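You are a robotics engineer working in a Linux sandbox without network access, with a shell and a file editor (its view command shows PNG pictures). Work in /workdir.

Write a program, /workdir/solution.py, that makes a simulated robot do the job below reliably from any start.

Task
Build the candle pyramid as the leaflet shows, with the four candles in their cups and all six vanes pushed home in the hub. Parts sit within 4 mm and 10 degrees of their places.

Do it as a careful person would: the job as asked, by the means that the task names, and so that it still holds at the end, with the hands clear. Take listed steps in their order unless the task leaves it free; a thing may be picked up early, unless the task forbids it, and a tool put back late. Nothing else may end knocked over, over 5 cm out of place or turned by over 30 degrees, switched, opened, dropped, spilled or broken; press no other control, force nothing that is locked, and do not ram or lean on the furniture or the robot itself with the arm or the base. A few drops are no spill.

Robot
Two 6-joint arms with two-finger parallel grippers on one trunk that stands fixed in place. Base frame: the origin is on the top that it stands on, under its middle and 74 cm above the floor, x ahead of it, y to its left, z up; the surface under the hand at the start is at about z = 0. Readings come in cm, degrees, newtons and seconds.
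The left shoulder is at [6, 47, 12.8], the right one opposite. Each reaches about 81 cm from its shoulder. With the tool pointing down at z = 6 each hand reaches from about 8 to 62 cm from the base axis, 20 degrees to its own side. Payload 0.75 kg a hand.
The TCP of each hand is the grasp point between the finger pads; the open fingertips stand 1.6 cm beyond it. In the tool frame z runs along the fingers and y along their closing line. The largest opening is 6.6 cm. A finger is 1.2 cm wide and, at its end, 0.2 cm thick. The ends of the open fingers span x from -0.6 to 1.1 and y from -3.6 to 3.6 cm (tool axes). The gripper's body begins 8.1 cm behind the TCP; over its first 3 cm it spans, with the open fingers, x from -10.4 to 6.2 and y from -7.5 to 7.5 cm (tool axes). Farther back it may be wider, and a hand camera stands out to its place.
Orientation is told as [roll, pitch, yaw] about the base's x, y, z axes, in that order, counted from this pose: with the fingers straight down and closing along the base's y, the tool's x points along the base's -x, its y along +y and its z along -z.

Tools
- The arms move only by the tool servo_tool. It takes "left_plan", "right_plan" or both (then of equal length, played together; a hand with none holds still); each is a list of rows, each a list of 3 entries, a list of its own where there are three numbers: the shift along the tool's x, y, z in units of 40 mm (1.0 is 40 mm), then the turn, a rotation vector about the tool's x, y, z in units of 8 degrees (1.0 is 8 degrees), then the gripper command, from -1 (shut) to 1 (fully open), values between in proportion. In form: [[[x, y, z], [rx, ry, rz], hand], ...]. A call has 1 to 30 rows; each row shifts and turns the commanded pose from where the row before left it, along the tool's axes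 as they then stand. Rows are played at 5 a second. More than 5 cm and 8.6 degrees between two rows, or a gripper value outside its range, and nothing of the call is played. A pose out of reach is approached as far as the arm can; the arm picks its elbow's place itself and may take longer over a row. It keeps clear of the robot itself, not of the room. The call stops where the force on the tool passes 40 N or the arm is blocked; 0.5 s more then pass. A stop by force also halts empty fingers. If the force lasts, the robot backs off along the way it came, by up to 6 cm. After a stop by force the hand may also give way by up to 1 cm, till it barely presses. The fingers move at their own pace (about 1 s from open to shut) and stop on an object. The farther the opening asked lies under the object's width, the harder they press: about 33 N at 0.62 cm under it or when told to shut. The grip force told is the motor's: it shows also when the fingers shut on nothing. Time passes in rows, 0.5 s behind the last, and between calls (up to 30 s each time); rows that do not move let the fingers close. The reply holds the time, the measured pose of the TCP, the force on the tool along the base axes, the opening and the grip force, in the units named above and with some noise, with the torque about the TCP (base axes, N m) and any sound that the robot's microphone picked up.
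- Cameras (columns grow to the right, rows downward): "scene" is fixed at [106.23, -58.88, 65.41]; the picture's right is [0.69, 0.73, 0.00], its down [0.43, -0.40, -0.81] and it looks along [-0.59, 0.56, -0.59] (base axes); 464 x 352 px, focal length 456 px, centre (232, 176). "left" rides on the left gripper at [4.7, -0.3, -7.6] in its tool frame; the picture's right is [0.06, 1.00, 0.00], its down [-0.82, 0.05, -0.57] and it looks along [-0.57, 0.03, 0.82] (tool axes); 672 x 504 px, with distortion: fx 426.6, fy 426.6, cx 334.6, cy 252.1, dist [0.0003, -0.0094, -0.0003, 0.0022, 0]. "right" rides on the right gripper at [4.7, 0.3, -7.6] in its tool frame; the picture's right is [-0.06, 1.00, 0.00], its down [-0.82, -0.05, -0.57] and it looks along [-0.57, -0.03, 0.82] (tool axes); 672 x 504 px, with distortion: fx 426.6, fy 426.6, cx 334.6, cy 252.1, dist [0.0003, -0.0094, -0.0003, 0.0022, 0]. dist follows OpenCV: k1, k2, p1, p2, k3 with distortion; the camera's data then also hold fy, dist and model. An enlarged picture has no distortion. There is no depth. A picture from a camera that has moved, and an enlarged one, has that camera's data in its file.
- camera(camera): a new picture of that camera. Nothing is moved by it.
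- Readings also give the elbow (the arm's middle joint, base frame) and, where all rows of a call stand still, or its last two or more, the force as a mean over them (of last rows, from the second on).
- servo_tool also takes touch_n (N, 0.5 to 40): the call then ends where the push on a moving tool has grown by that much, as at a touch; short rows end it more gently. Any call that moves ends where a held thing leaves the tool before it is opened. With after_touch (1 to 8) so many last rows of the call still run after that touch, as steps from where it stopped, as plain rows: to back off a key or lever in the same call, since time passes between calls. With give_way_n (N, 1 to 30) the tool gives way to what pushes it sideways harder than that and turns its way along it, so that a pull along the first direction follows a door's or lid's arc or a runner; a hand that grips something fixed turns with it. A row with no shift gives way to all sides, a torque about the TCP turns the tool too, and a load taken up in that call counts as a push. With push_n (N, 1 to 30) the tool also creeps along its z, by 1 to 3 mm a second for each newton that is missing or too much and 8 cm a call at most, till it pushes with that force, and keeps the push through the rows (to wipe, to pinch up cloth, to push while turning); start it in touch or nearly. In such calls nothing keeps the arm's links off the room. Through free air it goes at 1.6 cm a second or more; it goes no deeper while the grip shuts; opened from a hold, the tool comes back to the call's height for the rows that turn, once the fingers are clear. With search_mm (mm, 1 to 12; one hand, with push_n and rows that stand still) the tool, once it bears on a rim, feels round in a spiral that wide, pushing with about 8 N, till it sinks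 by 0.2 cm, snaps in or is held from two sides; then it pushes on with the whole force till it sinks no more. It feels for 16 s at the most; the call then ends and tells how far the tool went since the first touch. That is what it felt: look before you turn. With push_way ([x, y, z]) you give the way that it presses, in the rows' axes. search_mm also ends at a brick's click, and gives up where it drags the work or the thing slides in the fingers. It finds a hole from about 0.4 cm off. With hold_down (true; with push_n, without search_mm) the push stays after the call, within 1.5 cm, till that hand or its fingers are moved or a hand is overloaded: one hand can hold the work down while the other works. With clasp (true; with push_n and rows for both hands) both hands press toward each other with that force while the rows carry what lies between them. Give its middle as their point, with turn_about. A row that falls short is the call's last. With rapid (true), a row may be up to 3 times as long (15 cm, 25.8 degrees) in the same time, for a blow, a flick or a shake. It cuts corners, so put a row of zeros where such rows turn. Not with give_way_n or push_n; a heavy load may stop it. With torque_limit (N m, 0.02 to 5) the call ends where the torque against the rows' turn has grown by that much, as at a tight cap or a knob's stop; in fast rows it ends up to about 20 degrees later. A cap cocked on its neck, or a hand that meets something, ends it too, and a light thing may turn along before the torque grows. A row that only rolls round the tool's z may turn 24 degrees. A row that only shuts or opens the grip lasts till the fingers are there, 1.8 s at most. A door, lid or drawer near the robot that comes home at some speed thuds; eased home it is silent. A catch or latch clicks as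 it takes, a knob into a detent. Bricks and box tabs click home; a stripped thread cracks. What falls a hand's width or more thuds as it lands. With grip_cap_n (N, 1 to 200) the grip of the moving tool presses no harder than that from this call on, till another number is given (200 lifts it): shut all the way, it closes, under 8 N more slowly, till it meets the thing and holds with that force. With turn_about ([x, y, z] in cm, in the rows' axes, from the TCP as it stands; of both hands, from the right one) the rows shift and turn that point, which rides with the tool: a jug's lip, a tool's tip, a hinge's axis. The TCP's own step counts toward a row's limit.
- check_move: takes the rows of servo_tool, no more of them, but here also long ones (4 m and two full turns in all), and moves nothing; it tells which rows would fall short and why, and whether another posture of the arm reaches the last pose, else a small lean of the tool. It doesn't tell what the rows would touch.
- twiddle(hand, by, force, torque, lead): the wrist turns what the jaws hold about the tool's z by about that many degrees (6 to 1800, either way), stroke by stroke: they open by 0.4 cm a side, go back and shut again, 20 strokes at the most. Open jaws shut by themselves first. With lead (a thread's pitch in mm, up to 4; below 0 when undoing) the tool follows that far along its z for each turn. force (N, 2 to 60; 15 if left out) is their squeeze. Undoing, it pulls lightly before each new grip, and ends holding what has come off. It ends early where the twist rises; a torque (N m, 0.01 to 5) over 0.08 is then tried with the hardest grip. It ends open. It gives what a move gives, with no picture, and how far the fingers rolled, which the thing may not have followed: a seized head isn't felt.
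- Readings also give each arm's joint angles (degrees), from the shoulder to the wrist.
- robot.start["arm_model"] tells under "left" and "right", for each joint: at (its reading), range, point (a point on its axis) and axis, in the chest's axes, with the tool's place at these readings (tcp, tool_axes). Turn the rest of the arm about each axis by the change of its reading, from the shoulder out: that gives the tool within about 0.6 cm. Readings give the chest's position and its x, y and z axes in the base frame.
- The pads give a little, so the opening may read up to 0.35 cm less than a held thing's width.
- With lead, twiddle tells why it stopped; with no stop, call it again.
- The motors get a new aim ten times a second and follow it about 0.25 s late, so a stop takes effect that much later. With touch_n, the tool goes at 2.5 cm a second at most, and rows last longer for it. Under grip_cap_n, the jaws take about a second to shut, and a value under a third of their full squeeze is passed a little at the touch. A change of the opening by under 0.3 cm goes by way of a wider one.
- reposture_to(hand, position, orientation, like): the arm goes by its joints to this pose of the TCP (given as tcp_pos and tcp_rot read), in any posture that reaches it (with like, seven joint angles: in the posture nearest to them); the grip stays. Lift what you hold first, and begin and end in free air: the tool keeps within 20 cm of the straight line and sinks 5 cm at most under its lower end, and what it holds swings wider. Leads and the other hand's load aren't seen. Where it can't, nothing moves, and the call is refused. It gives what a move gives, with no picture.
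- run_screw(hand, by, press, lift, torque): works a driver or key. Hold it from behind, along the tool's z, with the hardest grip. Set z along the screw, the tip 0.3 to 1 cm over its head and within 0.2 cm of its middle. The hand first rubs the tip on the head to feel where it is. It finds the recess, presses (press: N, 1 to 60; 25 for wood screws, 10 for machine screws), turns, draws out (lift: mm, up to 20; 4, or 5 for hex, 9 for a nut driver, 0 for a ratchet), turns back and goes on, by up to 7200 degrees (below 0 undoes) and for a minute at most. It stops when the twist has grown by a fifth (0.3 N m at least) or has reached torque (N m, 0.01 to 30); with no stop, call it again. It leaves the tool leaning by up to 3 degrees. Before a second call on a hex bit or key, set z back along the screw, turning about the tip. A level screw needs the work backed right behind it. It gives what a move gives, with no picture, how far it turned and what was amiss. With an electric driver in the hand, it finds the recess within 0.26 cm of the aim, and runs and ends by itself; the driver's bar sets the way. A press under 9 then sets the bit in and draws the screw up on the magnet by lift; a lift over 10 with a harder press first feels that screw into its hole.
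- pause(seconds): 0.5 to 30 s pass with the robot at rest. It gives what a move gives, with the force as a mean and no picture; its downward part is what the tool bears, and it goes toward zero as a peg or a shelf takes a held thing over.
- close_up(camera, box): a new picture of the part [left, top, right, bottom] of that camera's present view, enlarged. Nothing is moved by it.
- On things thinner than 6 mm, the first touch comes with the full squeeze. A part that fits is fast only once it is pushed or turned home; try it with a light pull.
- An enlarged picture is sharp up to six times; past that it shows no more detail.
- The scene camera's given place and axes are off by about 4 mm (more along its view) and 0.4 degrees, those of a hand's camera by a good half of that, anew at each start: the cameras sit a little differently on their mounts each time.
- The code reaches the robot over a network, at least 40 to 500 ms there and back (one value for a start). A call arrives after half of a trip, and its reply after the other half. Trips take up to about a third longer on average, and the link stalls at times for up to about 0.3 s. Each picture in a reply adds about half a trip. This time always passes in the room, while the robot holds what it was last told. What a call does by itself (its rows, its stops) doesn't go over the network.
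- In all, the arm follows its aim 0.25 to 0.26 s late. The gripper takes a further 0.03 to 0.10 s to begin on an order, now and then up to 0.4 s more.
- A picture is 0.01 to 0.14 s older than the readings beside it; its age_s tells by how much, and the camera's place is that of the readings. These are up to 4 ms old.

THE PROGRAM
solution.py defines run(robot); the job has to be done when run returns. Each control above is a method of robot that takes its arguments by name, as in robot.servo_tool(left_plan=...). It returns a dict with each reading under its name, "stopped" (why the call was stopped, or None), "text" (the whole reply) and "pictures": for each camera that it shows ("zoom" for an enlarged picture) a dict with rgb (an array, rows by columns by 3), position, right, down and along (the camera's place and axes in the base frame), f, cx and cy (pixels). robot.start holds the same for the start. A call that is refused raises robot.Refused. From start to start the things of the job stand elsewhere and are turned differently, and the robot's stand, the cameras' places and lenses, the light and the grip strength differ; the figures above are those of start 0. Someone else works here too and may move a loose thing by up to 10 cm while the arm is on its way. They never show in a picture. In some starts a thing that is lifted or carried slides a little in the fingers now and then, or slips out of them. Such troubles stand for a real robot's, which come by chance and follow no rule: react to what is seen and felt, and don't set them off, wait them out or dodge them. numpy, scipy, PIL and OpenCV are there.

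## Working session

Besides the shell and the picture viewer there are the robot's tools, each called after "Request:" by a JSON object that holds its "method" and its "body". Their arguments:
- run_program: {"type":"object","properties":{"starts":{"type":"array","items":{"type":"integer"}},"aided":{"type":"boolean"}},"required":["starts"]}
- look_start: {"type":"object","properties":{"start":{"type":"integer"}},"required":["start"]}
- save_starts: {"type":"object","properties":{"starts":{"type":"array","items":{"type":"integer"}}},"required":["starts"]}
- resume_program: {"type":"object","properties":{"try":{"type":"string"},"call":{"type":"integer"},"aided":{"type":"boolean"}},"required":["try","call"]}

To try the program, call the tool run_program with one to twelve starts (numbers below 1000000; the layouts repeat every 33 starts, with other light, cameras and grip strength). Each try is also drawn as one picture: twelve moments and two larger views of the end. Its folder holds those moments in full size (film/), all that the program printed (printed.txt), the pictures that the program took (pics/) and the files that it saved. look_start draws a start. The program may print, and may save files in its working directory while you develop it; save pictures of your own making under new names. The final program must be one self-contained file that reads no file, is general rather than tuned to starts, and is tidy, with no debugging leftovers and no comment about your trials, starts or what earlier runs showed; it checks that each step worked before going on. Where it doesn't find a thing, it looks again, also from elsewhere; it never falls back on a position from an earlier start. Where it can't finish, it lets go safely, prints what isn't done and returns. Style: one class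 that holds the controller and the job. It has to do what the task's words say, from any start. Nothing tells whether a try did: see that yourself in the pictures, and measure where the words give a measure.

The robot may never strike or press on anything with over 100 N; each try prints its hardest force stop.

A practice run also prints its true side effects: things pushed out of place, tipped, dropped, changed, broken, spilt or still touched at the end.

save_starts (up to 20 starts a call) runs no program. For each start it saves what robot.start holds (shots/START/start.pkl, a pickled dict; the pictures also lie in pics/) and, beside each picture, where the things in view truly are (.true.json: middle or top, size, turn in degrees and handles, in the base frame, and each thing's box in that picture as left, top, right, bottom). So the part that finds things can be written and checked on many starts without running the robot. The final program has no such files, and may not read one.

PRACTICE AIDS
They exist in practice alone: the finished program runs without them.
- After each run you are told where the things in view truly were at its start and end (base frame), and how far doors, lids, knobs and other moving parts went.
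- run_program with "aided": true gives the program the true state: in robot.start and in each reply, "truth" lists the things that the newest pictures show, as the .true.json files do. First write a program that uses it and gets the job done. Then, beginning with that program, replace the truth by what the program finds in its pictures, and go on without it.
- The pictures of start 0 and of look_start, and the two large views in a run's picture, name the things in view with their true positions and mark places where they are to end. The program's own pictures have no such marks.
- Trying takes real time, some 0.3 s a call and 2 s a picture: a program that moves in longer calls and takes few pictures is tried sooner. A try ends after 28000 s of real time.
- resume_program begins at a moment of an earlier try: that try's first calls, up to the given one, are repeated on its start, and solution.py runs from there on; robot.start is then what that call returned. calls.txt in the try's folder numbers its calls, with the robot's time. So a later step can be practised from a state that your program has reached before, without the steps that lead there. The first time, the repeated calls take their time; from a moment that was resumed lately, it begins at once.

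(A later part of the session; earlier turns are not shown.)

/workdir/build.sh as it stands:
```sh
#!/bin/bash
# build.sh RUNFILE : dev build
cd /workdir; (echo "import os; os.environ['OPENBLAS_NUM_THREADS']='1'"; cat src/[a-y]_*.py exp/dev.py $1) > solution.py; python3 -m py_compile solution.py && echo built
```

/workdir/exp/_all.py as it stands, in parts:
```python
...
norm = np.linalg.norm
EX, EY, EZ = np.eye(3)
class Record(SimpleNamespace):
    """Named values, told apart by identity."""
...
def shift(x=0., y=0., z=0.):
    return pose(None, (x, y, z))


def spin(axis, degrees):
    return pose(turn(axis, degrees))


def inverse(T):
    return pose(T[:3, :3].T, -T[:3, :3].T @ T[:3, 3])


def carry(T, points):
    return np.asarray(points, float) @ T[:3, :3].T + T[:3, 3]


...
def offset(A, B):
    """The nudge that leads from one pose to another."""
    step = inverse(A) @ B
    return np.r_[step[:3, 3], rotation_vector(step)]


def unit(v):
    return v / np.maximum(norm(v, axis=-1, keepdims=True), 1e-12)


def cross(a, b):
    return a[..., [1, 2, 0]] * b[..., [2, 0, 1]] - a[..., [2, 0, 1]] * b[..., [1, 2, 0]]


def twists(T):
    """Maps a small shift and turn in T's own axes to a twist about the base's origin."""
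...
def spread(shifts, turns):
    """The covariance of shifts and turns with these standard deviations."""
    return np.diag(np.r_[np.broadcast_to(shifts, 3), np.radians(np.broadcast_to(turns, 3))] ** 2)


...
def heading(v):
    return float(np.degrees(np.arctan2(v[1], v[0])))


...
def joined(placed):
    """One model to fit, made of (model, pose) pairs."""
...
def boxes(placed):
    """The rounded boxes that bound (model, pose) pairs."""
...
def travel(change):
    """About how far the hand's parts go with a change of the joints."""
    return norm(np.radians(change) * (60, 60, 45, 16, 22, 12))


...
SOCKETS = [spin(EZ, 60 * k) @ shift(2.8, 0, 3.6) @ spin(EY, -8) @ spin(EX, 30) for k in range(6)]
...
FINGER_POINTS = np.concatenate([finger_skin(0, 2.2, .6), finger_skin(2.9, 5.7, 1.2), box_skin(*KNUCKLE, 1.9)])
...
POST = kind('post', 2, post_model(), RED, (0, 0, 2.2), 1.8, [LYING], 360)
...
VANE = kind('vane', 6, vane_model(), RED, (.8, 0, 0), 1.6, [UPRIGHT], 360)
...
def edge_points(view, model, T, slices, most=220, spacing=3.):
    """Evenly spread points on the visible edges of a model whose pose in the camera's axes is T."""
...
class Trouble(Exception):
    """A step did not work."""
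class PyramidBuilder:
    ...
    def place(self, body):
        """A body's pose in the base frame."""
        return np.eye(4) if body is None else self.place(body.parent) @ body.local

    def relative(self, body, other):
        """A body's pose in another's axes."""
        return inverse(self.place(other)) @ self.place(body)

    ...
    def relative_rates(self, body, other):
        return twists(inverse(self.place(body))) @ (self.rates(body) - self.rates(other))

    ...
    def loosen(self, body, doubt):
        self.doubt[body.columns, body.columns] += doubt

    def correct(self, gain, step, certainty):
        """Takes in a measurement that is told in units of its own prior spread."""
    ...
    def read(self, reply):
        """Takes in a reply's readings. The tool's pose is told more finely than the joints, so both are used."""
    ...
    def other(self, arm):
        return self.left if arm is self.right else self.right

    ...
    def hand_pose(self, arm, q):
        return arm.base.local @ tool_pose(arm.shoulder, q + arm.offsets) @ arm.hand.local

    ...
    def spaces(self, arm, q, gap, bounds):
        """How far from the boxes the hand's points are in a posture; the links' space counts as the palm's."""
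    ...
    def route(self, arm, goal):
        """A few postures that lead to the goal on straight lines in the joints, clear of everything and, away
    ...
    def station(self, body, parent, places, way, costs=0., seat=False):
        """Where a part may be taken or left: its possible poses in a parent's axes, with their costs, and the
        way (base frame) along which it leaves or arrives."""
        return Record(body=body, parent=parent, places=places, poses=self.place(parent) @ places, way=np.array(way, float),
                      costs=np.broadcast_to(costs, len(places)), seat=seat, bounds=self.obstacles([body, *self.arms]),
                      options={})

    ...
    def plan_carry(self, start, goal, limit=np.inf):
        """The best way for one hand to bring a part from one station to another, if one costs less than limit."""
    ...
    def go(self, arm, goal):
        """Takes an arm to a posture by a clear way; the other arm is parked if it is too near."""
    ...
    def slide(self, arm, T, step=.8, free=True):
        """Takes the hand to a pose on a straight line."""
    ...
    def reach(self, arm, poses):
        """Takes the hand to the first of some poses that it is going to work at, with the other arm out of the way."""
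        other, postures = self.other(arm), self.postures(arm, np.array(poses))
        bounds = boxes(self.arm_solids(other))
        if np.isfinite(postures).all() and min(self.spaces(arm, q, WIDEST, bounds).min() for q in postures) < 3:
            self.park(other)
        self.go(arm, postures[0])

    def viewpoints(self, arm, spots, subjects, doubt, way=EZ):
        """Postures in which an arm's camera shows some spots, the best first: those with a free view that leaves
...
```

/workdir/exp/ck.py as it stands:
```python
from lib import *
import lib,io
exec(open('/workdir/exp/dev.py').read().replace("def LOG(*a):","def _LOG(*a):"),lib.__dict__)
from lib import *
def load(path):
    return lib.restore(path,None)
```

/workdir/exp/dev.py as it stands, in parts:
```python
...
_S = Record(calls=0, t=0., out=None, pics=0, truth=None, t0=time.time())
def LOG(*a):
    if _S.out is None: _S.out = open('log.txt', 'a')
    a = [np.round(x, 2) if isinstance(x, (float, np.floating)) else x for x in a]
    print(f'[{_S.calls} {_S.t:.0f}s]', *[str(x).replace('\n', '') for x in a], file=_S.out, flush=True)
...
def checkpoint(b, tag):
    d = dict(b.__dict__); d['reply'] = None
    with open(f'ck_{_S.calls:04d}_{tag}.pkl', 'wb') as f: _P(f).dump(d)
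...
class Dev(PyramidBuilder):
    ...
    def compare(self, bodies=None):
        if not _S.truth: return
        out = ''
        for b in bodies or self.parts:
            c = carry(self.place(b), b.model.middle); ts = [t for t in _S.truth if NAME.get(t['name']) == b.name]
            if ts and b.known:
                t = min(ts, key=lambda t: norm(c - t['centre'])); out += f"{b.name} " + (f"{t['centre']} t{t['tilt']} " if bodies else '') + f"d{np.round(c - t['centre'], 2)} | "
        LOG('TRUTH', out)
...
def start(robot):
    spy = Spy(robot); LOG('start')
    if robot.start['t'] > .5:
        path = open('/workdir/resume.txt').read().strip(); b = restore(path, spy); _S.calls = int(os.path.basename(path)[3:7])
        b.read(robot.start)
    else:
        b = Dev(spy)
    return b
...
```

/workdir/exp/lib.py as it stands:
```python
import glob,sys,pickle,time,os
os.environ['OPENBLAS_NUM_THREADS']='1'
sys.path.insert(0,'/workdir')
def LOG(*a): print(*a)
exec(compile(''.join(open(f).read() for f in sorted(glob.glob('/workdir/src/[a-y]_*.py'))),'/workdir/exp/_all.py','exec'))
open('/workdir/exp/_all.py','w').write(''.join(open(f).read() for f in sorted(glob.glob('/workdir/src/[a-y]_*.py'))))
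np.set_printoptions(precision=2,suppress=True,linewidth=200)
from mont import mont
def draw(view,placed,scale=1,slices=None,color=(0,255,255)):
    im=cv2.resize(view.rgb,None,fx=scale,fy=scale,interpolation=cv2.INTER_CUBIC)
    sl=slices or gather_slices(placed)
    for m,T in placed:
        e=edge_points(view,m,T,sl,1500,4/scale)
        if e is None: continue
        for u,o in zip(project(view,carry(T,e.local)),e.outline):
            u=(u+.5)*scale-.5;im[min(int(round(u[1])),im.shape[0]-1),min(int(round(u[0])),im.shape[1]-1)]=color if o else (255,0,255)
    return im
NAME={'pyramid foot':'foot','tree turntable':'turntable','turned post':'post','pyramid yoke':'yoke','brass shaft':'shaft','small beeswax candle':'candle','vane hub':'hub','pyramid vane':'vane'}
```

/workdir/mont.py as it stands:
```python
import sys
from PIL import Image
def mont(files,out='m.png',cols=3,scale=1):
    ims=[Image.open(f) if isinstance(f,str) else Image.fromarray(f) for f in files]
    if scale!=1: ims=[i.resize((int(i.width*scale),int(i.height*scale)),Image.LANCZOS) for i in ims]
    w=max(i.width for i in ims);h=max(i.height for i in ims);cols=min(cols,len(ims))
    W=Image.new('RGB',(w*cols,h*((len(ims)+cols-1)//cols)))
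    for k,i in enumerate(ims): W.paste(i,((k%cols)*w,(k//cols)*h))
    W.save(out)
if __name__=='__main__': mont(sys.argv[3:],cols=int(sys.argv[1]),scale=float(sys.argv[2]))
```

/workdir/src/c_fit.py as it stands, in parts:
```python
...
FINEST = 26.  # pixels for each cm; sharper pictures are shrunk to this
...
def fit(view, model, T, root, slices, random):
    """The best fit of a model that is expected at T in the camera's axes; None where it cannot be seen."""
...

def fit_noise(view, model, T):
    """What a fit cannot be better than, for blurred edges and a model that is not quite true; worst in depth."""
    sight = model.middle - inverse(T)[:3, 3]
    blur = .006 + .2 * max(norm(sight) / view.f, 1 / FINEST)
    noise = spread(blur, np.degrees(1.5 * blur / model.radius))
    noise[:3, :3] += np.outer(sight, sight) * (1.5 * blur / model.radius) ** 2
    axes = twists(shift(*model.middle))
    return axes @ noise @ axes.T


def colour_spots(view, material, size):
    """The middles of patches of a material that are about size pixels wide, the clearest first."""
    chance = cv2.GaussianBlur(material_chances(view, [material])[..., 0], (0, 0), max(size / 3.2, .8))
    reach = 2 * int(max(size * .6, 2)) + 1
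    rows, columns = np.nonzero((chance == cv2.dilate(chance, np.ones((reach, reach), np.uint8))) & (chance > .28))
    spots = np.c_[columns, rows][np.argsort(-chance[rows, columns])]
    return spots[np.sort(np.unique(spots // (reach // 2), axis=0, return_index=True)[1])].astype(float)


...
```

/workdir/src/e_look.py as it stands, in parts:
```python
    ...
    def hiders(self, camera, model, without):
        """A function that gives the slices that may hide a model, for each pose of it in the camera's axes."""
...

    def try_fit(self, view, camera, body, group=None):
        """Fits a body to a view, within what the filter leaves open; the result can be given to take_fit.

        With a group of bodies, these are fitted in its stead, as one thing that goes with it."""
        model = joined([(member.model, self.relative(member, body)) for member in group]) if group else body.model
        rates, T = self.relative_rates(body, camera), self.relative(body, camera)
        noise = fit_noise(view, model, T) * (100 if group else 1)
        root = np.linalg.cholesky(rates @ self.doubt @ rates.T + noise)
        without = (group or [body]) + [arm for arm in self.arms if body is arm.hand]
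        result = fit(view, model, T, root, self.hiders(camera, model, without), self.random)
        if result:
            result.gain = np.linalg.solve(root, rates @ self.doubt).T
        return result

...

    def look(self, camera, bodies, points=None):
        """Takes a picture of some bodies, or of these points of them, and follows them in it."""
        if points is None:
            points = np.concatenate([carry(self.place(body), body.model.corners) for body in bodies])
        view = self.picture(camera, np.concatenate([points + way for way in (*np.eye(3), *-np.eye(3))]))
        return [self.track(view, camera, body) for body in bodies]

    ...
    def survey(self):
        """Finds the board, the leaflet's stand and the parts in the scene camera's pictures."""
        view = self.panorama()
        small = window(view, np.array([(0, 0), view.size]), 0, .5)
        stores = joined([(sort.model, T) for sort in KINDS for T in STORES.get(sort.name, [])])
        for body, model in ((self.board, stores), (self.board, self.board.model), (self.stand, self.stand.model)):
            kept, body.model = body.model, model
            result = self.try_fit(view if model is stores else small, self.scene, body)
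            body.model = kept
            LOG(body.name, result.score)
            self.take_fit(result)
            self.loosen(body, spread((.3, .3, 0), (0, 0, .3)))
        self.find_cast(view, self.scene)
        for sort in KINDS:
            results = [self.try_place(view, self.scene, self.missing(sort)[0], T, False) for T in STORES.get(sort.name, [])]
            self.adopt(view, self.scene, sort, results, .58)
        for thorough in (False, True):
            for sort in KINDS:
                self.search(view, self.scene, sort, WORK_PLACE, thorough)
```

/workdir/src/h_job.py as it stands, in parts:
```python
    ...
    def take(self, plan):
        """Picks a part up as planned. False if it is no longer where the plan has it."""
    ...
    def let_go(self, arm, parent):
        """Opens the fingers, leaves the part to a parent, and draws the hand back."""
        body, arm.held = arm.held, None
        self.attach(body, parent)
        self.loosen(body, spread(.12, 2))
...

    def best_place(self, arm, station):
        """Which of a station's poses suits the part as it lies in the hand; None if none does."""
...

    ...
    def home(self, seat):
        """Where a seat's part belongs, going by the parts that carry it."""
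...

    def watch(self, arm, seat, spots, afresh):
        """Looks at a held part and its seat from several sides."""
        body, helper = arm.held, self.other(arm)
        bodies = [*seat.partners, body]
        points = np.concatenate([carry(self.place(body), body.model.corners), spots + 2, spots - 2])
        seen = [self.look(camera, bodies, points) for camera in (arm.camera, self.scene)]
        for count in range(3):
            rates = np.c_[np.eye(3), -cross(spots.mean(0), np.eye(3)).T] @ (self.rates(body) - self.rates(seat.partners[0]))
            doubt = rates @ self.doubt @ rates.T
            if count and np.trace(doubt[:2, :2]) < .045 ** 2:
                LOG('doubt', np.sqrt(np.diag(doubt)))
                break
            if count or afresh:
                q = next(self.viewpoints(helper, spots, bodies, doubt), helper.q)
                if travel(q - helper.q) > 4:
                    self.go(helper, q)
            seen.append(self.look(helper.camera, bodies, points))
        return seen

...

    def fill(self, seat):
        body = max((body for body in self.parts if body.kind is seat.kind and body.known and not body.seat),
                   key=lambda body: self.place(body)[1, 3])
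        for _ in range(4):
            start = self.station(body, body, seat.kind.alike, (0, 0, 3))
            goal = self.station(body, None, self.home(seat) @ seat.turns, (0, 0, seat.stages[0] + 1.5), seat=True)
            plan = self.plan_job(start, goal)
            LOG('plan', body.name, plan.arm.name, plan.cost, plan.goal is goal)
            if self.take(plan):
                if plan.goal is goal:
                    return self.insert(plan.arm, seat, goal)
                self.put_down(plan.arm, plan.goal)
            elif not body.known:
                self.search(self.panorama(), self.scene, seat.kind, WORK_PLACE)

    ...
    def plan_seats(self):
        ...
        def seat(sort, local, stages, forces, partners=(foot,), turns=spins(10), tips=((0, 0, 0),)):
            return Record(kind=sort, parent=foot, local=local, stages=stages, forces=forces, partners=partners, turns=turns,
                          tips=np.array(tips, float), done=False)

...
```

View /workdir/m.png

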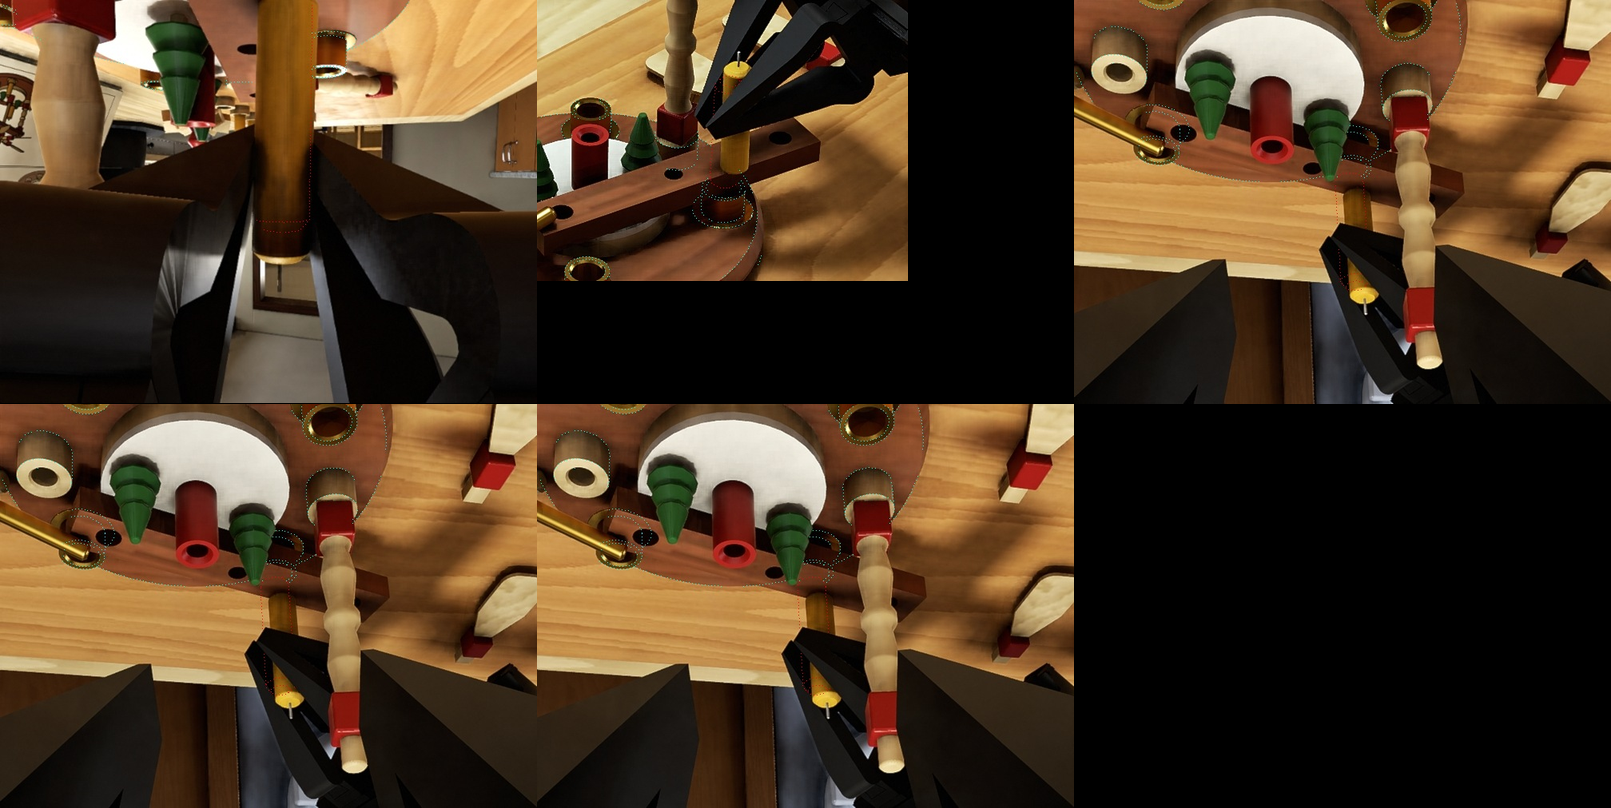

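```bash
cd /workdir; sed -n '/^\[154/,/^\[189/p' runs/020_start0/log.txt | cut -c1-330 | grep -v "look.*post:"; ls runs/020_start0/film; python3 mont.py 4 .7 runs/020_start0/film/0[4-6]*.png $(ls runs/020_start0/ov/* | awk -F'[/_]' '$5>162 && $5<189 {print}' | grep -v scene | head -9)
```

```text
[154 247s] down [[ 0.08 -0.01 -0.28]] [-1.8, -1.2, 0.8]
[155 247s]   look right f562 yoke:-0.38/z1.3/s0.4 shaft:?0.63/z0.2/s0.3
[156 247s]   look scene f1942 yoke:-0.17/z1.6/s0.5 turntable:+0.69/z1.2/s0.5 foot:+0.78/z0.6/s0.5 shaft:-0.26/z1.1/s0.5
[157 247s]   look left f1076 yoke:-0.15/z1.3/s0.6 turntable:+0.78/z2.1/s0.6 foot:+0.67/z0.9/s0.5 shaft:-0.28/z2.4/s0.7
[159 251s]   look left f1007 yoke:-0.26/z2.0/s0.6 turntable:+0.82/z1.4/s0.5 foot:+0.72/z0.8/s0.4 shaft:-0.23/z1.0/s0.6
[160 251s]   look left f1006 yoke:-0.21/z1.8/s0.6 turntable:+0.82/z2.2/s0.5 foot:+0.74/z1.0/s0.4 shaft:-0.23/z1.0/s0.6
[160 251s] TRUTH yoke [51.3, 0.5, 5.0] t0 d[-3.22 -2.44 11.27] | turntable [48.0, -1.9, 5.4] t0 d[ 0.19 -0.1   0.17] | foot [48.0, -2.0, 2.9] t0 d[ 0.25 -0.09  0.15] | shaft [47.9, -6.0, 12.2] t30 d[ 0.28  3.98 -0.99] | 
[160 251s] in [[ 0.05 -0.08 -0.54]]
[163 256s]   look scene f1516 yoke:-0.18/z2.0/s0.7 turntable:+0.70/z1.3/s0.5 foot:+0.78/z0.8/s0.5 shaft:-0.21/z1.0/s0.6
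[164 256s]   look left f756 yoke:-0.33/z2.0/s0.7 turntable:+0.86/z2.3/s0.5 foot:+0.87/z1.4/s0.5 shaft:-0.10/z1.1/s0.6
[164 256s] left [-0.08 -0.04 -0.54  0.    0.01 -0.  ]
[164 256s] TRUTH foot [48.0, -2.0, 2.9] t0 d[ 0.26 -0.09  0.15] | turntable [48.0, -1.9, 5.4] t0 d[ 0.2  -0.1   0.17] | post [48.0, 4.2, 10.0] t0 d[ 0.13 -0.08  0.11] | post [53.2, -15.6, 2.8] t96 d[-4.92  7.43  7.33] | yoke [51.3, 0.5, 5.0] t0 d[-3.22 -2.44 11.27] | shaft [48.3, -14.3, 4.0] t75 d[-0.11 12.28  7.21] | 
[164 256s] cpu 41.27 real 536.69
[164 256s] plan candle right 0.11 False
[167 269s]   look right f427 candle:+0.80/z0.7/s0.6
[168 269s]   look scene f2471 candle:+0.87/z1.2/s0.7
[170 274s] gripped candle 1.26 1.38 10.9
[172 275s]   look right f427 candle:+0.90/z0.6/s0.7
[176 290s]   look right f427 candle:+0.90/z0.9/s0.7
[177 290s]   look scene f2737 candle:+0.99/z2.8/s0.2
[181 297s] plan candle left 1.88 True
[185 314s]   look left f427 candle:+1.00/z2.0/s1.0
[186 314s]   look scene f2736 candle:+0.97/z3.9/s0.5
[189 320s] gripped candle 1.2 1.38 12.3
00_0s.png
01_31s.png
02_55s.png
03_80s.png
04_106s.png
05_147s.png
06_197s.png
07_247s.png
08_329s.png
09_416s.png
10_521s.png
11_616s.png
```

View /workdir/m.png

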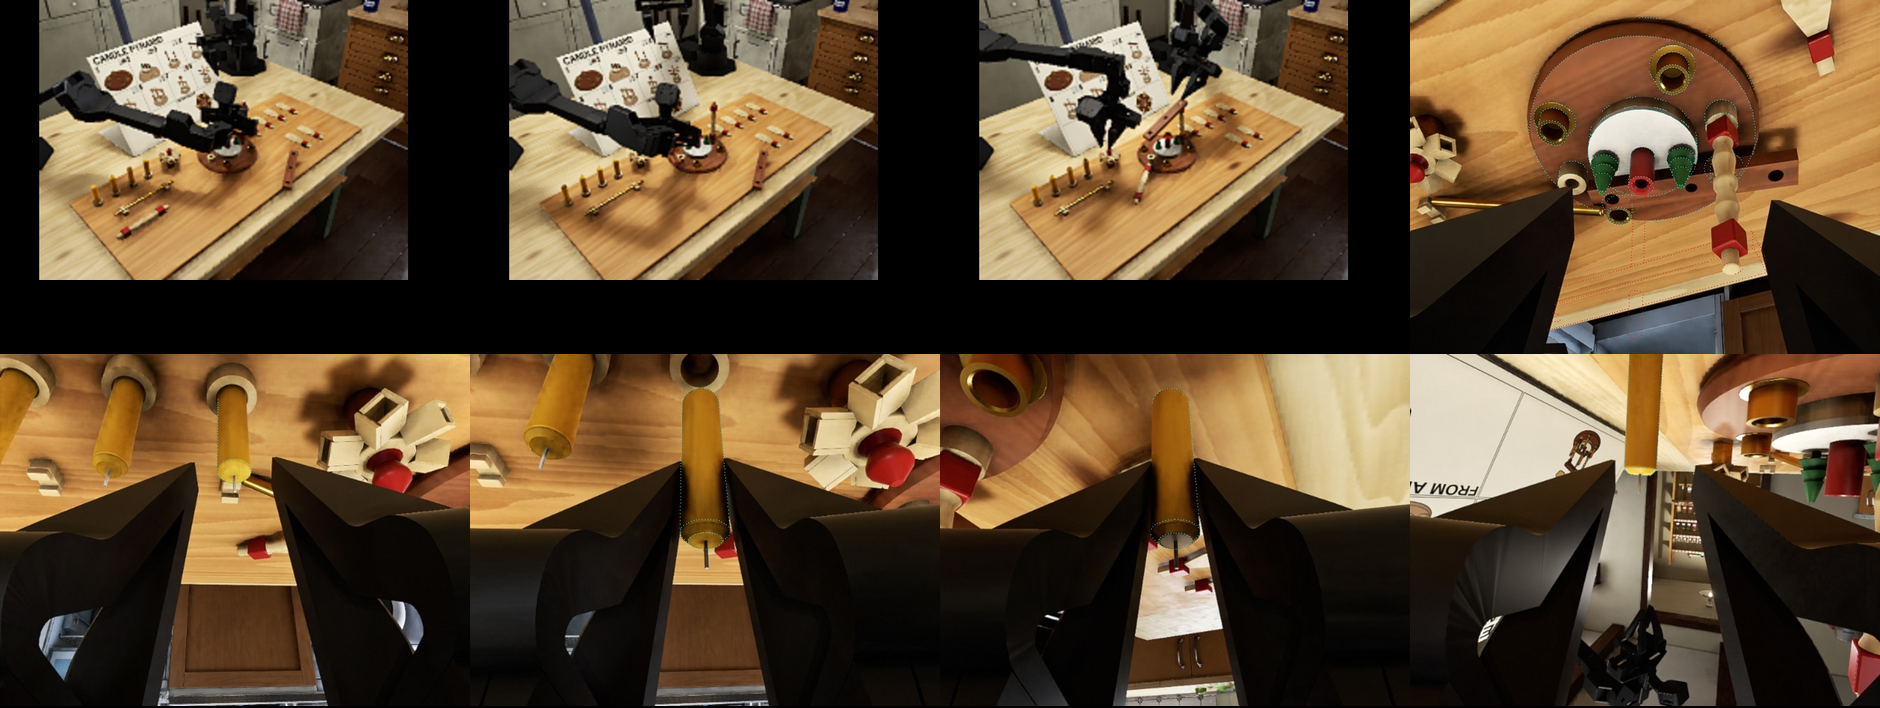

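```bash
cd /workdir; sed -n '/^\[113/,/^\[131/p' runs/020_start0/log.txt | cut -c1-420; sed -n '120,132p' runs/020_start0/calls.txt | cut -c1-150; python3 mont.py 3 .9 runs/020_start0/film/06*.png runs/020_start0/ov/012[23]_*
```

```text
[113 178s] down [[ 0.02  0.02 -0.02] [ 0.02  0.02 -0.03]] [12.3, -8.3, 3.4]
[114 178s]   look left f427 post:?0.75/z1.1/s1.0 post:?0.66/z0.8/s0.0 yoke:+0.91/z0.3/s0.8
[115 178s]   look scene f2483 post:+0.89/z1.3/s0.5 post:-0.22/z3.6/s0.5 yoke:+0.94/z2.2/s0.6
[116 178s]   look right f685 post:?0.93/z0.4/s0.0 post:?0.75/z0.3/s0.6 yoke:+0.93/z0.7/s0.8
[118 182s]   look right f660 post:?0.85/z1.1/s0.0 post:?0.75/z0.2/s0.2 yoke:+0.92/z1.5/s0.9
[119 182s]   look right f661 post:?0.92/z0.2/s0.0 post:?0.86/z0.2/s0.2 yoke:+0.92/z0.6/s0.8
[119 182s] TRUTH post [47.9, 4.2, 10.0] t0 d[ 0.22 -0.04  0.11] | post [53.2, -15.6, 2.8] t96 d[-4.93  7.47  7.34] | yoke [48.0, -1.9, 16.1] t0 d[ 0.06 -0.    0.17] | 
[119 182s] in [[-0.04  0.01 -0.02] [-0.02  0.01 -0.  ]]
[122 186s]   look scene f1809 post:-0.41/z2.0/s0.5 post:-0.22/z1.7/s0.6 yoke:-0.30/z1.5/s0.9
[123 186s]   look right f661 post:?0.04/z0.0/s0.0 post:-0.20/z5.1/s0.5 yoke:-0.40/z3.5/s0.8
[123 186s] left [ 0.01  0.03 -0.01  0.   -0.   -0.  ]
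[123 186s] TRUTH foot [48.0, -2.0, 2.9] t0 d[ 0.25 -0.05  0.16] | turntable [48.0, -1.9, 5.4] t0 d[ 0.19 -0.06  0.17] | post [48.0, 3.5, 10.0] t7 d[0.12 0.66 0.11] | post [53.2, -15.6, 2.8] t96 d[-4.93  7.47  7.34] | yoke [48.6, -3.2, 14.4] t18 d[-0.54  1.3   1.87] | 
[123 186s] cpu 32.73 real 392.84
[123 186s] plan shaft right 2.46 True
[126 200s]   look right f427 shaft:+0.87/z1.1/s0.9
[127 200s]   look scene f2308 shaft:+0.93/z2.4/s0.9
[131 206s] gripped shaft 0.66 0.8 32.9
120 184.1 s servo_tool
121 186.0 s servo_tool
122 186.2 s close_up
123 186.9 s close_up
124 196.9 s servo_tool
125 199.8 s servo_tool
126 200.1 s camera
127 200.5 s close_up
128 202.7 s servo_tool
129 203.6 s servo_tool
130 204.6 s servo_tool
131 205.7 s servo_tool
132 207.2 s servo_tool
```

View /workdir/m.png

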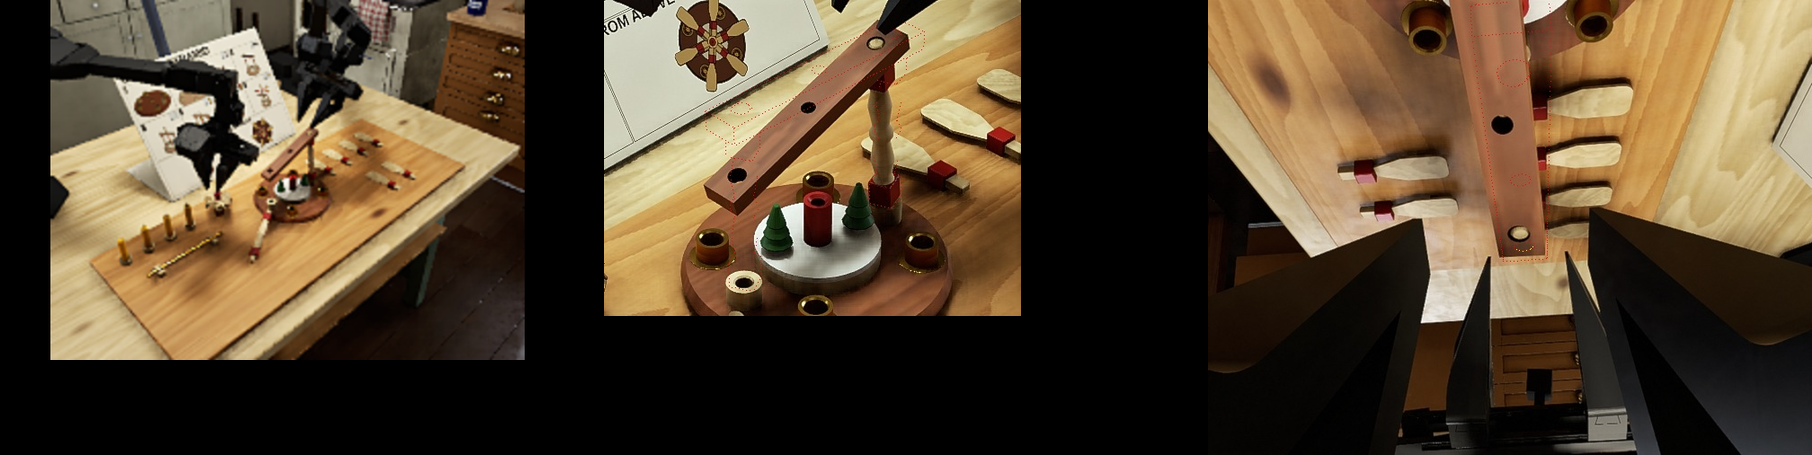

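```bash
cd /workdir; sed -n '/^\[92 /,/^\[112/p' runs/020_start0/log.txt | cut -c1-330; cat > exp/t1.py <<'E'
from ck import *
b=load('/workdir/runs/020_start0/ck_0096_post.pkl');a=b.right
M=np.loadtxt('/workdir/runs/020_start0/moves.txt');M=M[M[:,0]==-1]
i=np.argmin(np.abs(M[:,2:8]-a.q).max(1))
for m in M[i-2:i+2]: print(m[2:8],m[14:20],m[26:32]-m[14:20])
goal=M[i][14:20];print(b.route(a,goal))
path=[a.q]+b.route(a,goal)
post=[p for p in b.parts if p.kind is POST and b.place(p)[1,3]<-5][0];bd=boxes([(post.model,b.place(post))])
for u,v in zip(path,path[1:]):
  for t in np.linspace(0,1,25):
    q=u+(v-u)*t;s=b.spaces(a,q,6.6,bd);s2=b.spaces(a,q,a.gap,bd);print(np.round(b.hand_pose(a,q)[:3,3],1),round(s2.min(),2),s2.argmin(),end=' | ')
print(a.gap,a.opening,len(FINGER_POINTS))
E
cd exp; python3 t1.py
```

```text
[92 145s]   look left f939 foot:+0.90/z0.6/s0.5 post:-0.41/z2.0/s0.7
[92 145s] TRUTH foot [48.0, -2.0, 2.9] t0 d[ 0.27 -0.04  0.16] | post [48.6, -8.9, 10.0] t8 d[-0.3   0.77  0.15] | 
[92 145s] in [[ 0.15 -0.01  0.03]]
[95 149s]   look scene f1954 foot:+0.89/z0.9/s0.4 post:?0.22/z1.5/s0.2
[96 149s]   look left f894 foot:+0.93/z0.7/s0.5 post:-0.10/z0.9/s0.7
[96 149s] left [-0.08 -0.12  0.03 -0.    0.02 -0.  ]
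[96 149s] TRUTH foot [48.0, -2.0, 2.9] t0 d[ 0.27 -0.04  0.16] | turntable [48.0, -1.9, 5.4] t0 d[ 0.21 -0.05  0.17] | post [47.9, 4.2, 10.0] t0 d[ 0.28 -0.08  0.12] | post [53.2, -15.6, 2.8] t96 d[-4.9   7.47  7.35] | 
[96 149s] cpu 28.59 real 295.53
[96 149s] plan yoke left 0.76 True
[98 158s]   look left f427 yoke:+0.96/z1.4/s0.9
[99 158s]   look scene f2558 yoke:+0.92/z0.9/s0.9
[101 162s] gripped yoke 2.33 2.4 32.6
[103 163s]   look left f427 yoke:+0.76/z0.6/s0.9
[105 168s]   look left f427 yoke:+0.75/z0.9/s0.9
[106 168s]   look scene f2437 post:+0.94/z2.4/s0.7 post:-0.28/z1.9/s0.4 yoke:+0.96/z2.6/s0.6
[108 173s]   look right f664 post:?0.36/z1.0/s0.2 yoke:+0.90/z2.0/s0.9
[109 173s]   look right f663 post:?0.30/z0.9/s0.2 yoke:+0.90/z1.1/s0.9
[110 173s]   look right f663 post:?0.29/z1.0/s0.2 yoke:+0.90/z1.1/s0.9
[110 173s] TRUTH post [47.9, 4.2, 10.0] t0 d[ 0.23 -0.05  0.11] | post [53.2, -15.6, 2.8] t96 d[-4.93  7.47  7.35] | yoke [48.1, -2.0, 19.0] t0 d[0.1  0.02 0.1 ] | 
[112 177s] peck 1.3 [[0.04 0.02 0.28] [0.01 0.02 0.35]] [11.9, -9.9, 1.2]
[  22.69   47.52   51.91   67.23   90.79 -103.28] [  22.73   47.76   53.03   67.33   90.16 -104.35] [-0.05  0.02 -0.44 -0.02  0.14  0.17]
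[  22.61   48.     52.71   67.53   90.3  -104.18] [  18.43   49.35   46.84   67.19   95.91 -101.7 ] [ 0.   -0.12  0.07 -0.34 -0.15  0.13]
[  18.41   49.56   46.4    66.82   95.9  -101.55] [ 23.99  23.07  50.52  35.11  87.03 -62.38] [-0.17  0.26 -0.43  0.01  0.56  0.09]
[ 23.85  23.11  50.3   35.09  87.5  -62.28] [ 23.87  21.02  59.26  35.52  81.5  -66.36] [ 0.01  0.39 -0.78 -0.01  0.58  0.39]
[array([ 23.99,  23.07,  50.52,  35.11,  87.03, -62.38])]
[ 51.  -12.9  17. ] 3.0 0 | [ 50.9 -12.9  17.5] 3.0 0 | [ 50.8 -12.9  18. ] 3.0 0 | [ 50.7 -13.   18.6] 3.0 0 | [ 50.6 -13.   19.1] 3.0 0 | [ 50.5 -13.   19.6] 3.0 0 | [ 50.4 -13.1  20.1] 3.0 0 | [ 50.3 -13.1  20.7] 3.0 0 | [ 50.2 -13.2  21.2] 3.0 0 | [ 50.1 -13.3  21.7] 3.0 0 | [ 50.  -13.4  22.3] 3.0 0 | [ 49.9 -13.5  22.9] 3.0 0 | [ 49.8 -13.6  23.4] 3.0 0 | [ 49.7 -13.8  24. ] 3.0 0 | [ 49.6 -13.9  24.6] 3.0 0 | [ 49.5 -14.   25.2] 3.0 0 | [ 49.4 -14.2  25.8] 3.0 0 | [ 49.3 -14.4  26.4] 3.0 0 | [ 49.2 -14.6  27. ] 3.0 0 | [ 49.1 -14.7  27.6] 3.0 0 | [ 49.  -14.9  28.2] 3.0 0 | [ 48.9 -15.2  28.9] 3.0 0 | [ 48.8 -15.4  29.5] 3.0 0 | [ 48.6 -15.6  30.2] 3.0 0 | [ 48.5 -15.9  30.8] 3.0 0 | 2.67 2.68 166
```

```bash
cd /workdir; sed -n '/^\[68 .*plan/,/^\[92/p' runs/020_start0/log.txt | cut -c1-230; python3 mont.py 4 .7 runs/020_start0/ov/00{75,78,79,81,83,87,88,90}_* 2>&1 | tail -1;ls runs/020_start0/ov | awk -F_ '$1>72 && $1<93' | tr '\n' ' '
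```

```text
[68 110s] plan post right 1.5 True
[70 118s]   look right f427 post:+0.95/z1.1/s0.8
[71 118s]   look scene f2156 post:+0.89/z1.3/s0.8
[73 122s] gripped post 1.5 1.58 32.3
[75 123s]   look right f427 post:+0.81/z1.6/s0.7
[78 132s]   look right f427 post:+0.65/z1.5/s0.8
[79 132s]   look scene f2220 foot:+0.86/z0.7/s0.4 post:?0.52/z1.4/s0.2
[81 135s]   look left f942 foot:+0.93/z2.2/s0.5 post:-0.51/z1.8/s0.7
[82 135s]   look left f943 foot:+0.93/z0.8/s0.5 post:-0.51/z2.0/s0.7
[83 135s]   look left f943 foot:+0.93/z0.8/s0.5 post:-0.51/z1.9/s0.7
[83 135s] TRUTH foot [48.0, -2.0, 2.9] t0 d[ 0.25 -0.04  0.16] | post [48.4, -8.6, 12.7] t4 d[-0.28  0.55  0.18] | 
[85 140s] peck 1.3 [[ 0.09 -0.07  0.56]] [0.9, -0.1, 1.6]
[86 141s] down [[ 0.12 -0.01 -0.  ]] [2.3, -1.1, 3.6]
[87 141s]   look right f427 post:+0.63/z1.2/s0.7
[88 141s]   look scene f2295 foot:+0.84/z0.5/s0.3 post:?0.49/z3.2/s0.2
[89 141s]   look left f985 foot:+0.91/z1.3/s0.5 post:-0.52/z1.9/s0.7
[91 145s]   look left f939 foot:+0.91/z0.9/s0.5 post:-0.41/z2.0/s0.7
[92 145s]   look left f939 foot:+0.90/z0.6/s0.5 post:-0.41/z2.0/s0.7
FileNotFoundError: [Errno 2] No such file or directory: 'runs/020_start0/ov/0090_*'
0075_right.jpg 0078_right.jpg 0079_scene.jpg 0081_left.jpg 0082_left.jpg 0083_left.jpg 0087_right.jpg 0088_scene.jpg 0089_left.jpg 0091_left.jpg 0092_left.jpg 
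```

```bash
cd /workdir; python3 mont.py 3 .9 runs/020_start0/ov/00{70,75,78,79,81,87}_*
```

```text
(no output)
```

View /workdir/m.png

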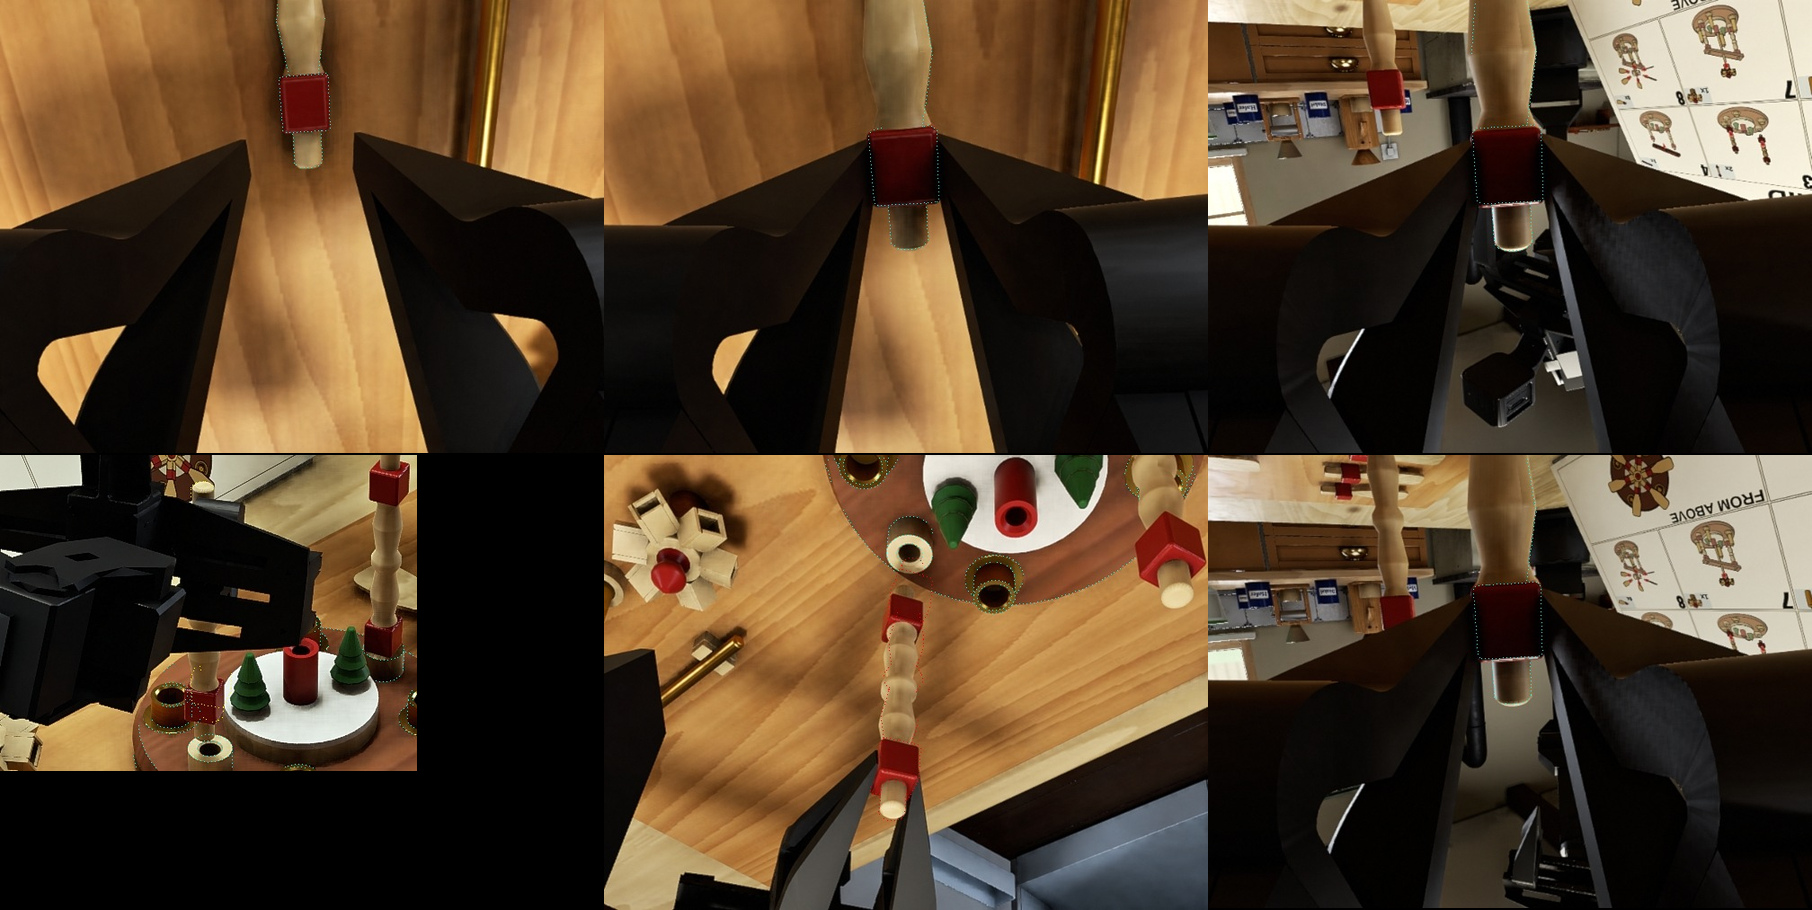

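```bash
cd /workdir; python3 - <<'E'
p='src/c_fit.py';s=open(p).read()
a=s.index("def fit_noise(");b=s.index("def colour_spots(")
s=s[:a]+'''def fit_noise(view, points, T):
    """What a fit to these points of a model cannot be better than, for blurred edges and a model that is not quite
    true; worst in depth."""
    middle, radius = points.mean(0), max(1.6 * np.sqrt(points.var(0).sum()), .8)
    sight = middle - inverse(T)[:3, 3]
    blur = .008 + .2 * max(norm(sight) / view.f, 1 / FINEST)
    across = np.eye(3) - np.outer(unit(sight), unit(sight))
    noise = spread(blur, np.degrees(1.5 * blur / radius))
    noise[:3, :3] += np.outer(sight, sight) * (1.5 * blur / radius) ** 2
    noise[3:, 3:] += across * (2 * blur * np.sqrt(norm(sight) / radius) / radius) ** 2
    axes = twists(shift(*middle))
    return axes @ noise @ axes.T


'''+s[b:]
open(p,'w').write(s)
p='src/e_look.py';s=open(p).read()
a=s.index("    def try_fit(");b=s.index("    def look(")
s=s[:a]+'''    def try_fit(self, view, camera, body, group=None, slack=0.):
        """Fits a body to a view, within what the filter and some slack leave open; take_fit accepts the result.

        With a group of bodies, these are fitted in its stead, as one thing that goes with it."""
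        model = joined([(member.model, self.relative(member, body)) for member in group]) if group else body.model
        rates, T = self.relative_rates(body, camera), self.relative(body, camera)
        slices = self.hiders(camera, model, (group or [body]) + [arm for arm in self.arms if body is arm.hand])
        edges = edge_points(view, model, T, slices(T), 80)
        if edges is None:
            return None
        doubt = self.doubt.copy()
        doubt[body.columns, body.columns] += slack
        root = np.linalg.cholesky(rates @ doubt @ rates.T + fit_noise(view, edges.local, T) * (60 if group else 1))
        result = fit(view, model, T, root, slices, self.random)
        if result:
            result.body, result.slack, result.gain = body, slack, np.linalg.solve(root, rates @ doubt).T
        return result

    def take_fit(self, result):
        self.loosen(result.body, result.slack)
        self.correct(result.gain, result.z, result.certainty)

    def slack(self, body):
        """How a part may have moved unnoticed: in the fingers, in its seat, or on what it lies on."""
        if body.parent.name == 'hand':
            frame, doubt = inverse(body.local) @ shift(.3, 0, 1), spread((.3, .06, .3), (2, 6, 2))
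        elif body.seat:
            frame, doubt = inverse(self.place(body)) @ self.home(body.seat), spread(.2, (2.5, 2.5, 8))
        else:
            frame = inverse(self.place(body)) @ shift(*carry(self.place(body), body.model.middle))
            doubt = spread((.4, .4, .08), (1.5, 1.5, 4))
        return twists(frame) @ doubt @ twists(frame).T

    def track(self, view, camera, body):
        """Follows a body in a view, with more and more slack if it fits badly where it should be.

        True: seen; False: not there; None: this view cannot tell."""
        best = self.try_fit(view, camera, body)
        if best is None or best.length < 2.5 or (best.share < .3 and best.sway > 8):
            return None
        for scale in (1, 6) if body.kind and best.share > .25 and best.length > 5 else ():
            if best.score < .82 or norm(best.z) > 4:
                result = self.try_fit(view, camera, body, slack=scale * self.slack(body))
                gained = result and result.score - best.score + .03 * max(norm(best.z) - 3, 0)
                if result and result.length > .75 * best.length and result.score > .7 and gained > .07:
                    best = result
        if best.score < .64:
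            return False if best.share > .3 else None
        self.take_fit(best)
        return True

'''+s[b:]
s=s.replace('''            LOG(body.name, result.score)
''','')
open(p,'w').write(s)
p='exp/dev.py';s=open(p).read()
a=s.index("    def try_fit(");b=s.index("    def look(")
s=s[:a]+'''    def try_fit(self, *a, **k):
        r = super().try_fit(*a, **k); _S.fits = getattr(_S, 'fits', [])[-3:] + [r]
        return r
    def take_fit(self, r):
        _S.taken = r; super().take_fit(r)
    def track(self, view, camera, body, *a, **k):
        _S.fits = []; ok = super().track(view, camera, body, *a, **k); r = _S.taken if ok else _S.fits[0]
        if getattr(_S, 'view', None) and r is not None:
            pre = '' if r is _S.fits[0] else f'{_S.fits[0].score:.2f}>' + '>' * (_S.fits.index(r) - 1)
            _S.view[2].append((body, ok, f"{body.name[:4]}{ {True:'+',False:'-',None:'?'}[ok]}{pre}{r.score:.2f}/z{norm(r.z):.1f}/s{r.share:.1f}".replace('0.', '.')))
        return ok
'''+s[b:]
open(p,'w').write(s)
p='src/h_job.py';s=open(p).read()
a=s.index("    def watch(");b=s.index("    def fill(")
s=s[:a]+'''    def watch(self, arm, seat, spots, way):
        """Looks at a held part and its seat from several sides, till it is known how they stand to each other."""
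        body, helper = arm.held, self.other(arm)
        bodies = [*seat.partners, body]
        points = np.concatenate([carry(self.place(body), body.model.corners), spots + 2, spots - 2])
        across = np.eye(3) - np.outer(way, way)
        self.loosen(body, self.slack(body) / 3)
        for camera in (arm.camera, self.scene):
            self.look(camera, bodies, points)
        tried = []
        for count in range(5):
            rates = np.c_[np.eye(3), -cross(spots.mean(0), np.eye(3)).T] @ (self.rates(body) - self.rates(seat.partners[0]))
            doubt = rates @ self.doubt @ rates.T
            if count and np.trace(across @ doubt) < (.045 + .008 * count) ** 2:
                LOG('doubt', np.sqrt(np.diag(doubt)))
                return
            views = self.viewpoints(helper, spots, bodies, doubt, way)
            q = next((q for q in views if all(travel(q - old) > 10 for old in tried)), helper.q)
            if travel(q - helper.q) > 4:
                self.go(helper, q)
            tried.append(q)
            self.look(helper.camera, bodies, points)
        raise Trouble(f'the {body.name} cannot be seen well enough at its seat')

    def insert(self, arm, seat, station):
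        body = arm.held
        spin_ = station.places[self.best_place(arm, station)]
        spin_ = inverse(self.home(seat)) @ self.place(station.parent) @ spin_

        def way():
            return self.home(seat)[:3, :3] @ seat.way

        def hand(height):
            return shift(*way() * height) @ self.home(seat) @ spin_ @ inverse(body.local)

        def tips():
            return carry(self.place(body) @ inverse(spin_), seat.tips)

        def miss():
            return carry(inverse(self.home(seat)), tips()) - seat.tips

        self.reach(arm, [hand(norm(station.way)), hand(0)])
        self.loosen(seat.partners[0], self.slack(seat.partners[0]) / 10)
        self.watch(arm, seat, tips(), way())
        for stage in seat.stages:
            for count in range(9):
                self.slide(arm, hand(stage + .4))
                if count in (3, 6) or (count == 0 and stage != seat.stages[0]):
                    self.watch(arm, seat, tips(), way())
                    self.slide(arm, hand(stage + .4))
                self.slide(arm, hand(stage - .7), .3, free=False)
                LOG('peck', stage, miss(), self.reply[arm.name + '_contact_force'])
                if (miss() @ seat.way).max() < stage - .35:
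                    break
        self.slide(arm, hand(-.2), .3, free=False)
        LOG('down', miss(), self.reply[arm.name + '_contact_force'])
        self.watch(arm, seat, tips(), way())
        LOG('in', miss())
        self.let_go(arm, seat.parent)
        body.seat = seat
        for camera in (self.scene, self.other(arm).camera):
            self.look(camera, [*seat.partners, body])
        LOG('left', offset(self.home(seat) @ spin_, self.place(body)))

'''+s[b:]
s=s.replace("tips=np.array(tips, float), done=False)","tips=np.array(tips, float), done=False, way=EZ)")
open(p,'w').write(s)
E
cat > exp/run3.py <<'E'
def run(robot):
    b = start(robot)
    try:
        for s in b.seats: s.way = EZ
        hub = b.parts[10]
        if not hub.seat:
            b.fill(b.seats[9]); b.compare([hub, b.parts[5]]); checkpoint(b, 'hub')
        body = b.parts[11]
        best = None
        for k, T in enumerate(SOCKETS):
            seat = Record(kind=VANE, parent=hub, local=T, stages=[1.3], partners=[hub], turns=np.array([np.eye(4), spin(EX, 180)]), tips=np.array([(-1.3, 0, 0)]), way=EX)
            for body in b.parts[11:]:
                st = b.station(body, body, VANE.alike, (0, 0, 3))
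                goal = b.station(body, None, b.home(seat) @ seat.turns, b.home(seat)[:3, 0] * 2.6, seat=True)
                plan = b.plan_carry(st, goal, 14.)
                LOG(k, round(heading(b.home(seat)[:3, 0])), b.place(body)[:3, 3], plan and (plan.arm.name, round(plan.cost, 2)))
                if plan and (not best or plan.cost < best[0].cost): best = plan, seat, goal
        plan, seat, goal = best
        b.take(plan); b.seat = seat; b.goal = goal; checkpoint(b, 'vanetaken')
        b.insert(plan.arm, seat, goal)
        b.compare([hub, plan.start.body, b.parts[5], b.parts[4], b.parts[0]])
    except Exception:
        LOG(' // '.join(l.strip() for l in traceback.format_exc().split('\n') if '~~' not in l and '^^' not in l)[-700:]); print('FAILED')
E
ls runs/019_start0/ck*; echo /workdir/runs/019_start0/ck_0164_shaft.pkl > resume.txt; ./build.sh exp/run3.py
```

```text
runs/019_start0/ck_0022_up.pkl
runs/019_start0/ck_0044_turntable.pkl
runs/019_start0/ck_0068_post.pkl
runs/019_start0/ck_0093_post.pkl
runs/019_start0/ck_0121_yoke.pkl
runs/019_start0/ck_0164_shaft.pkl
built
```

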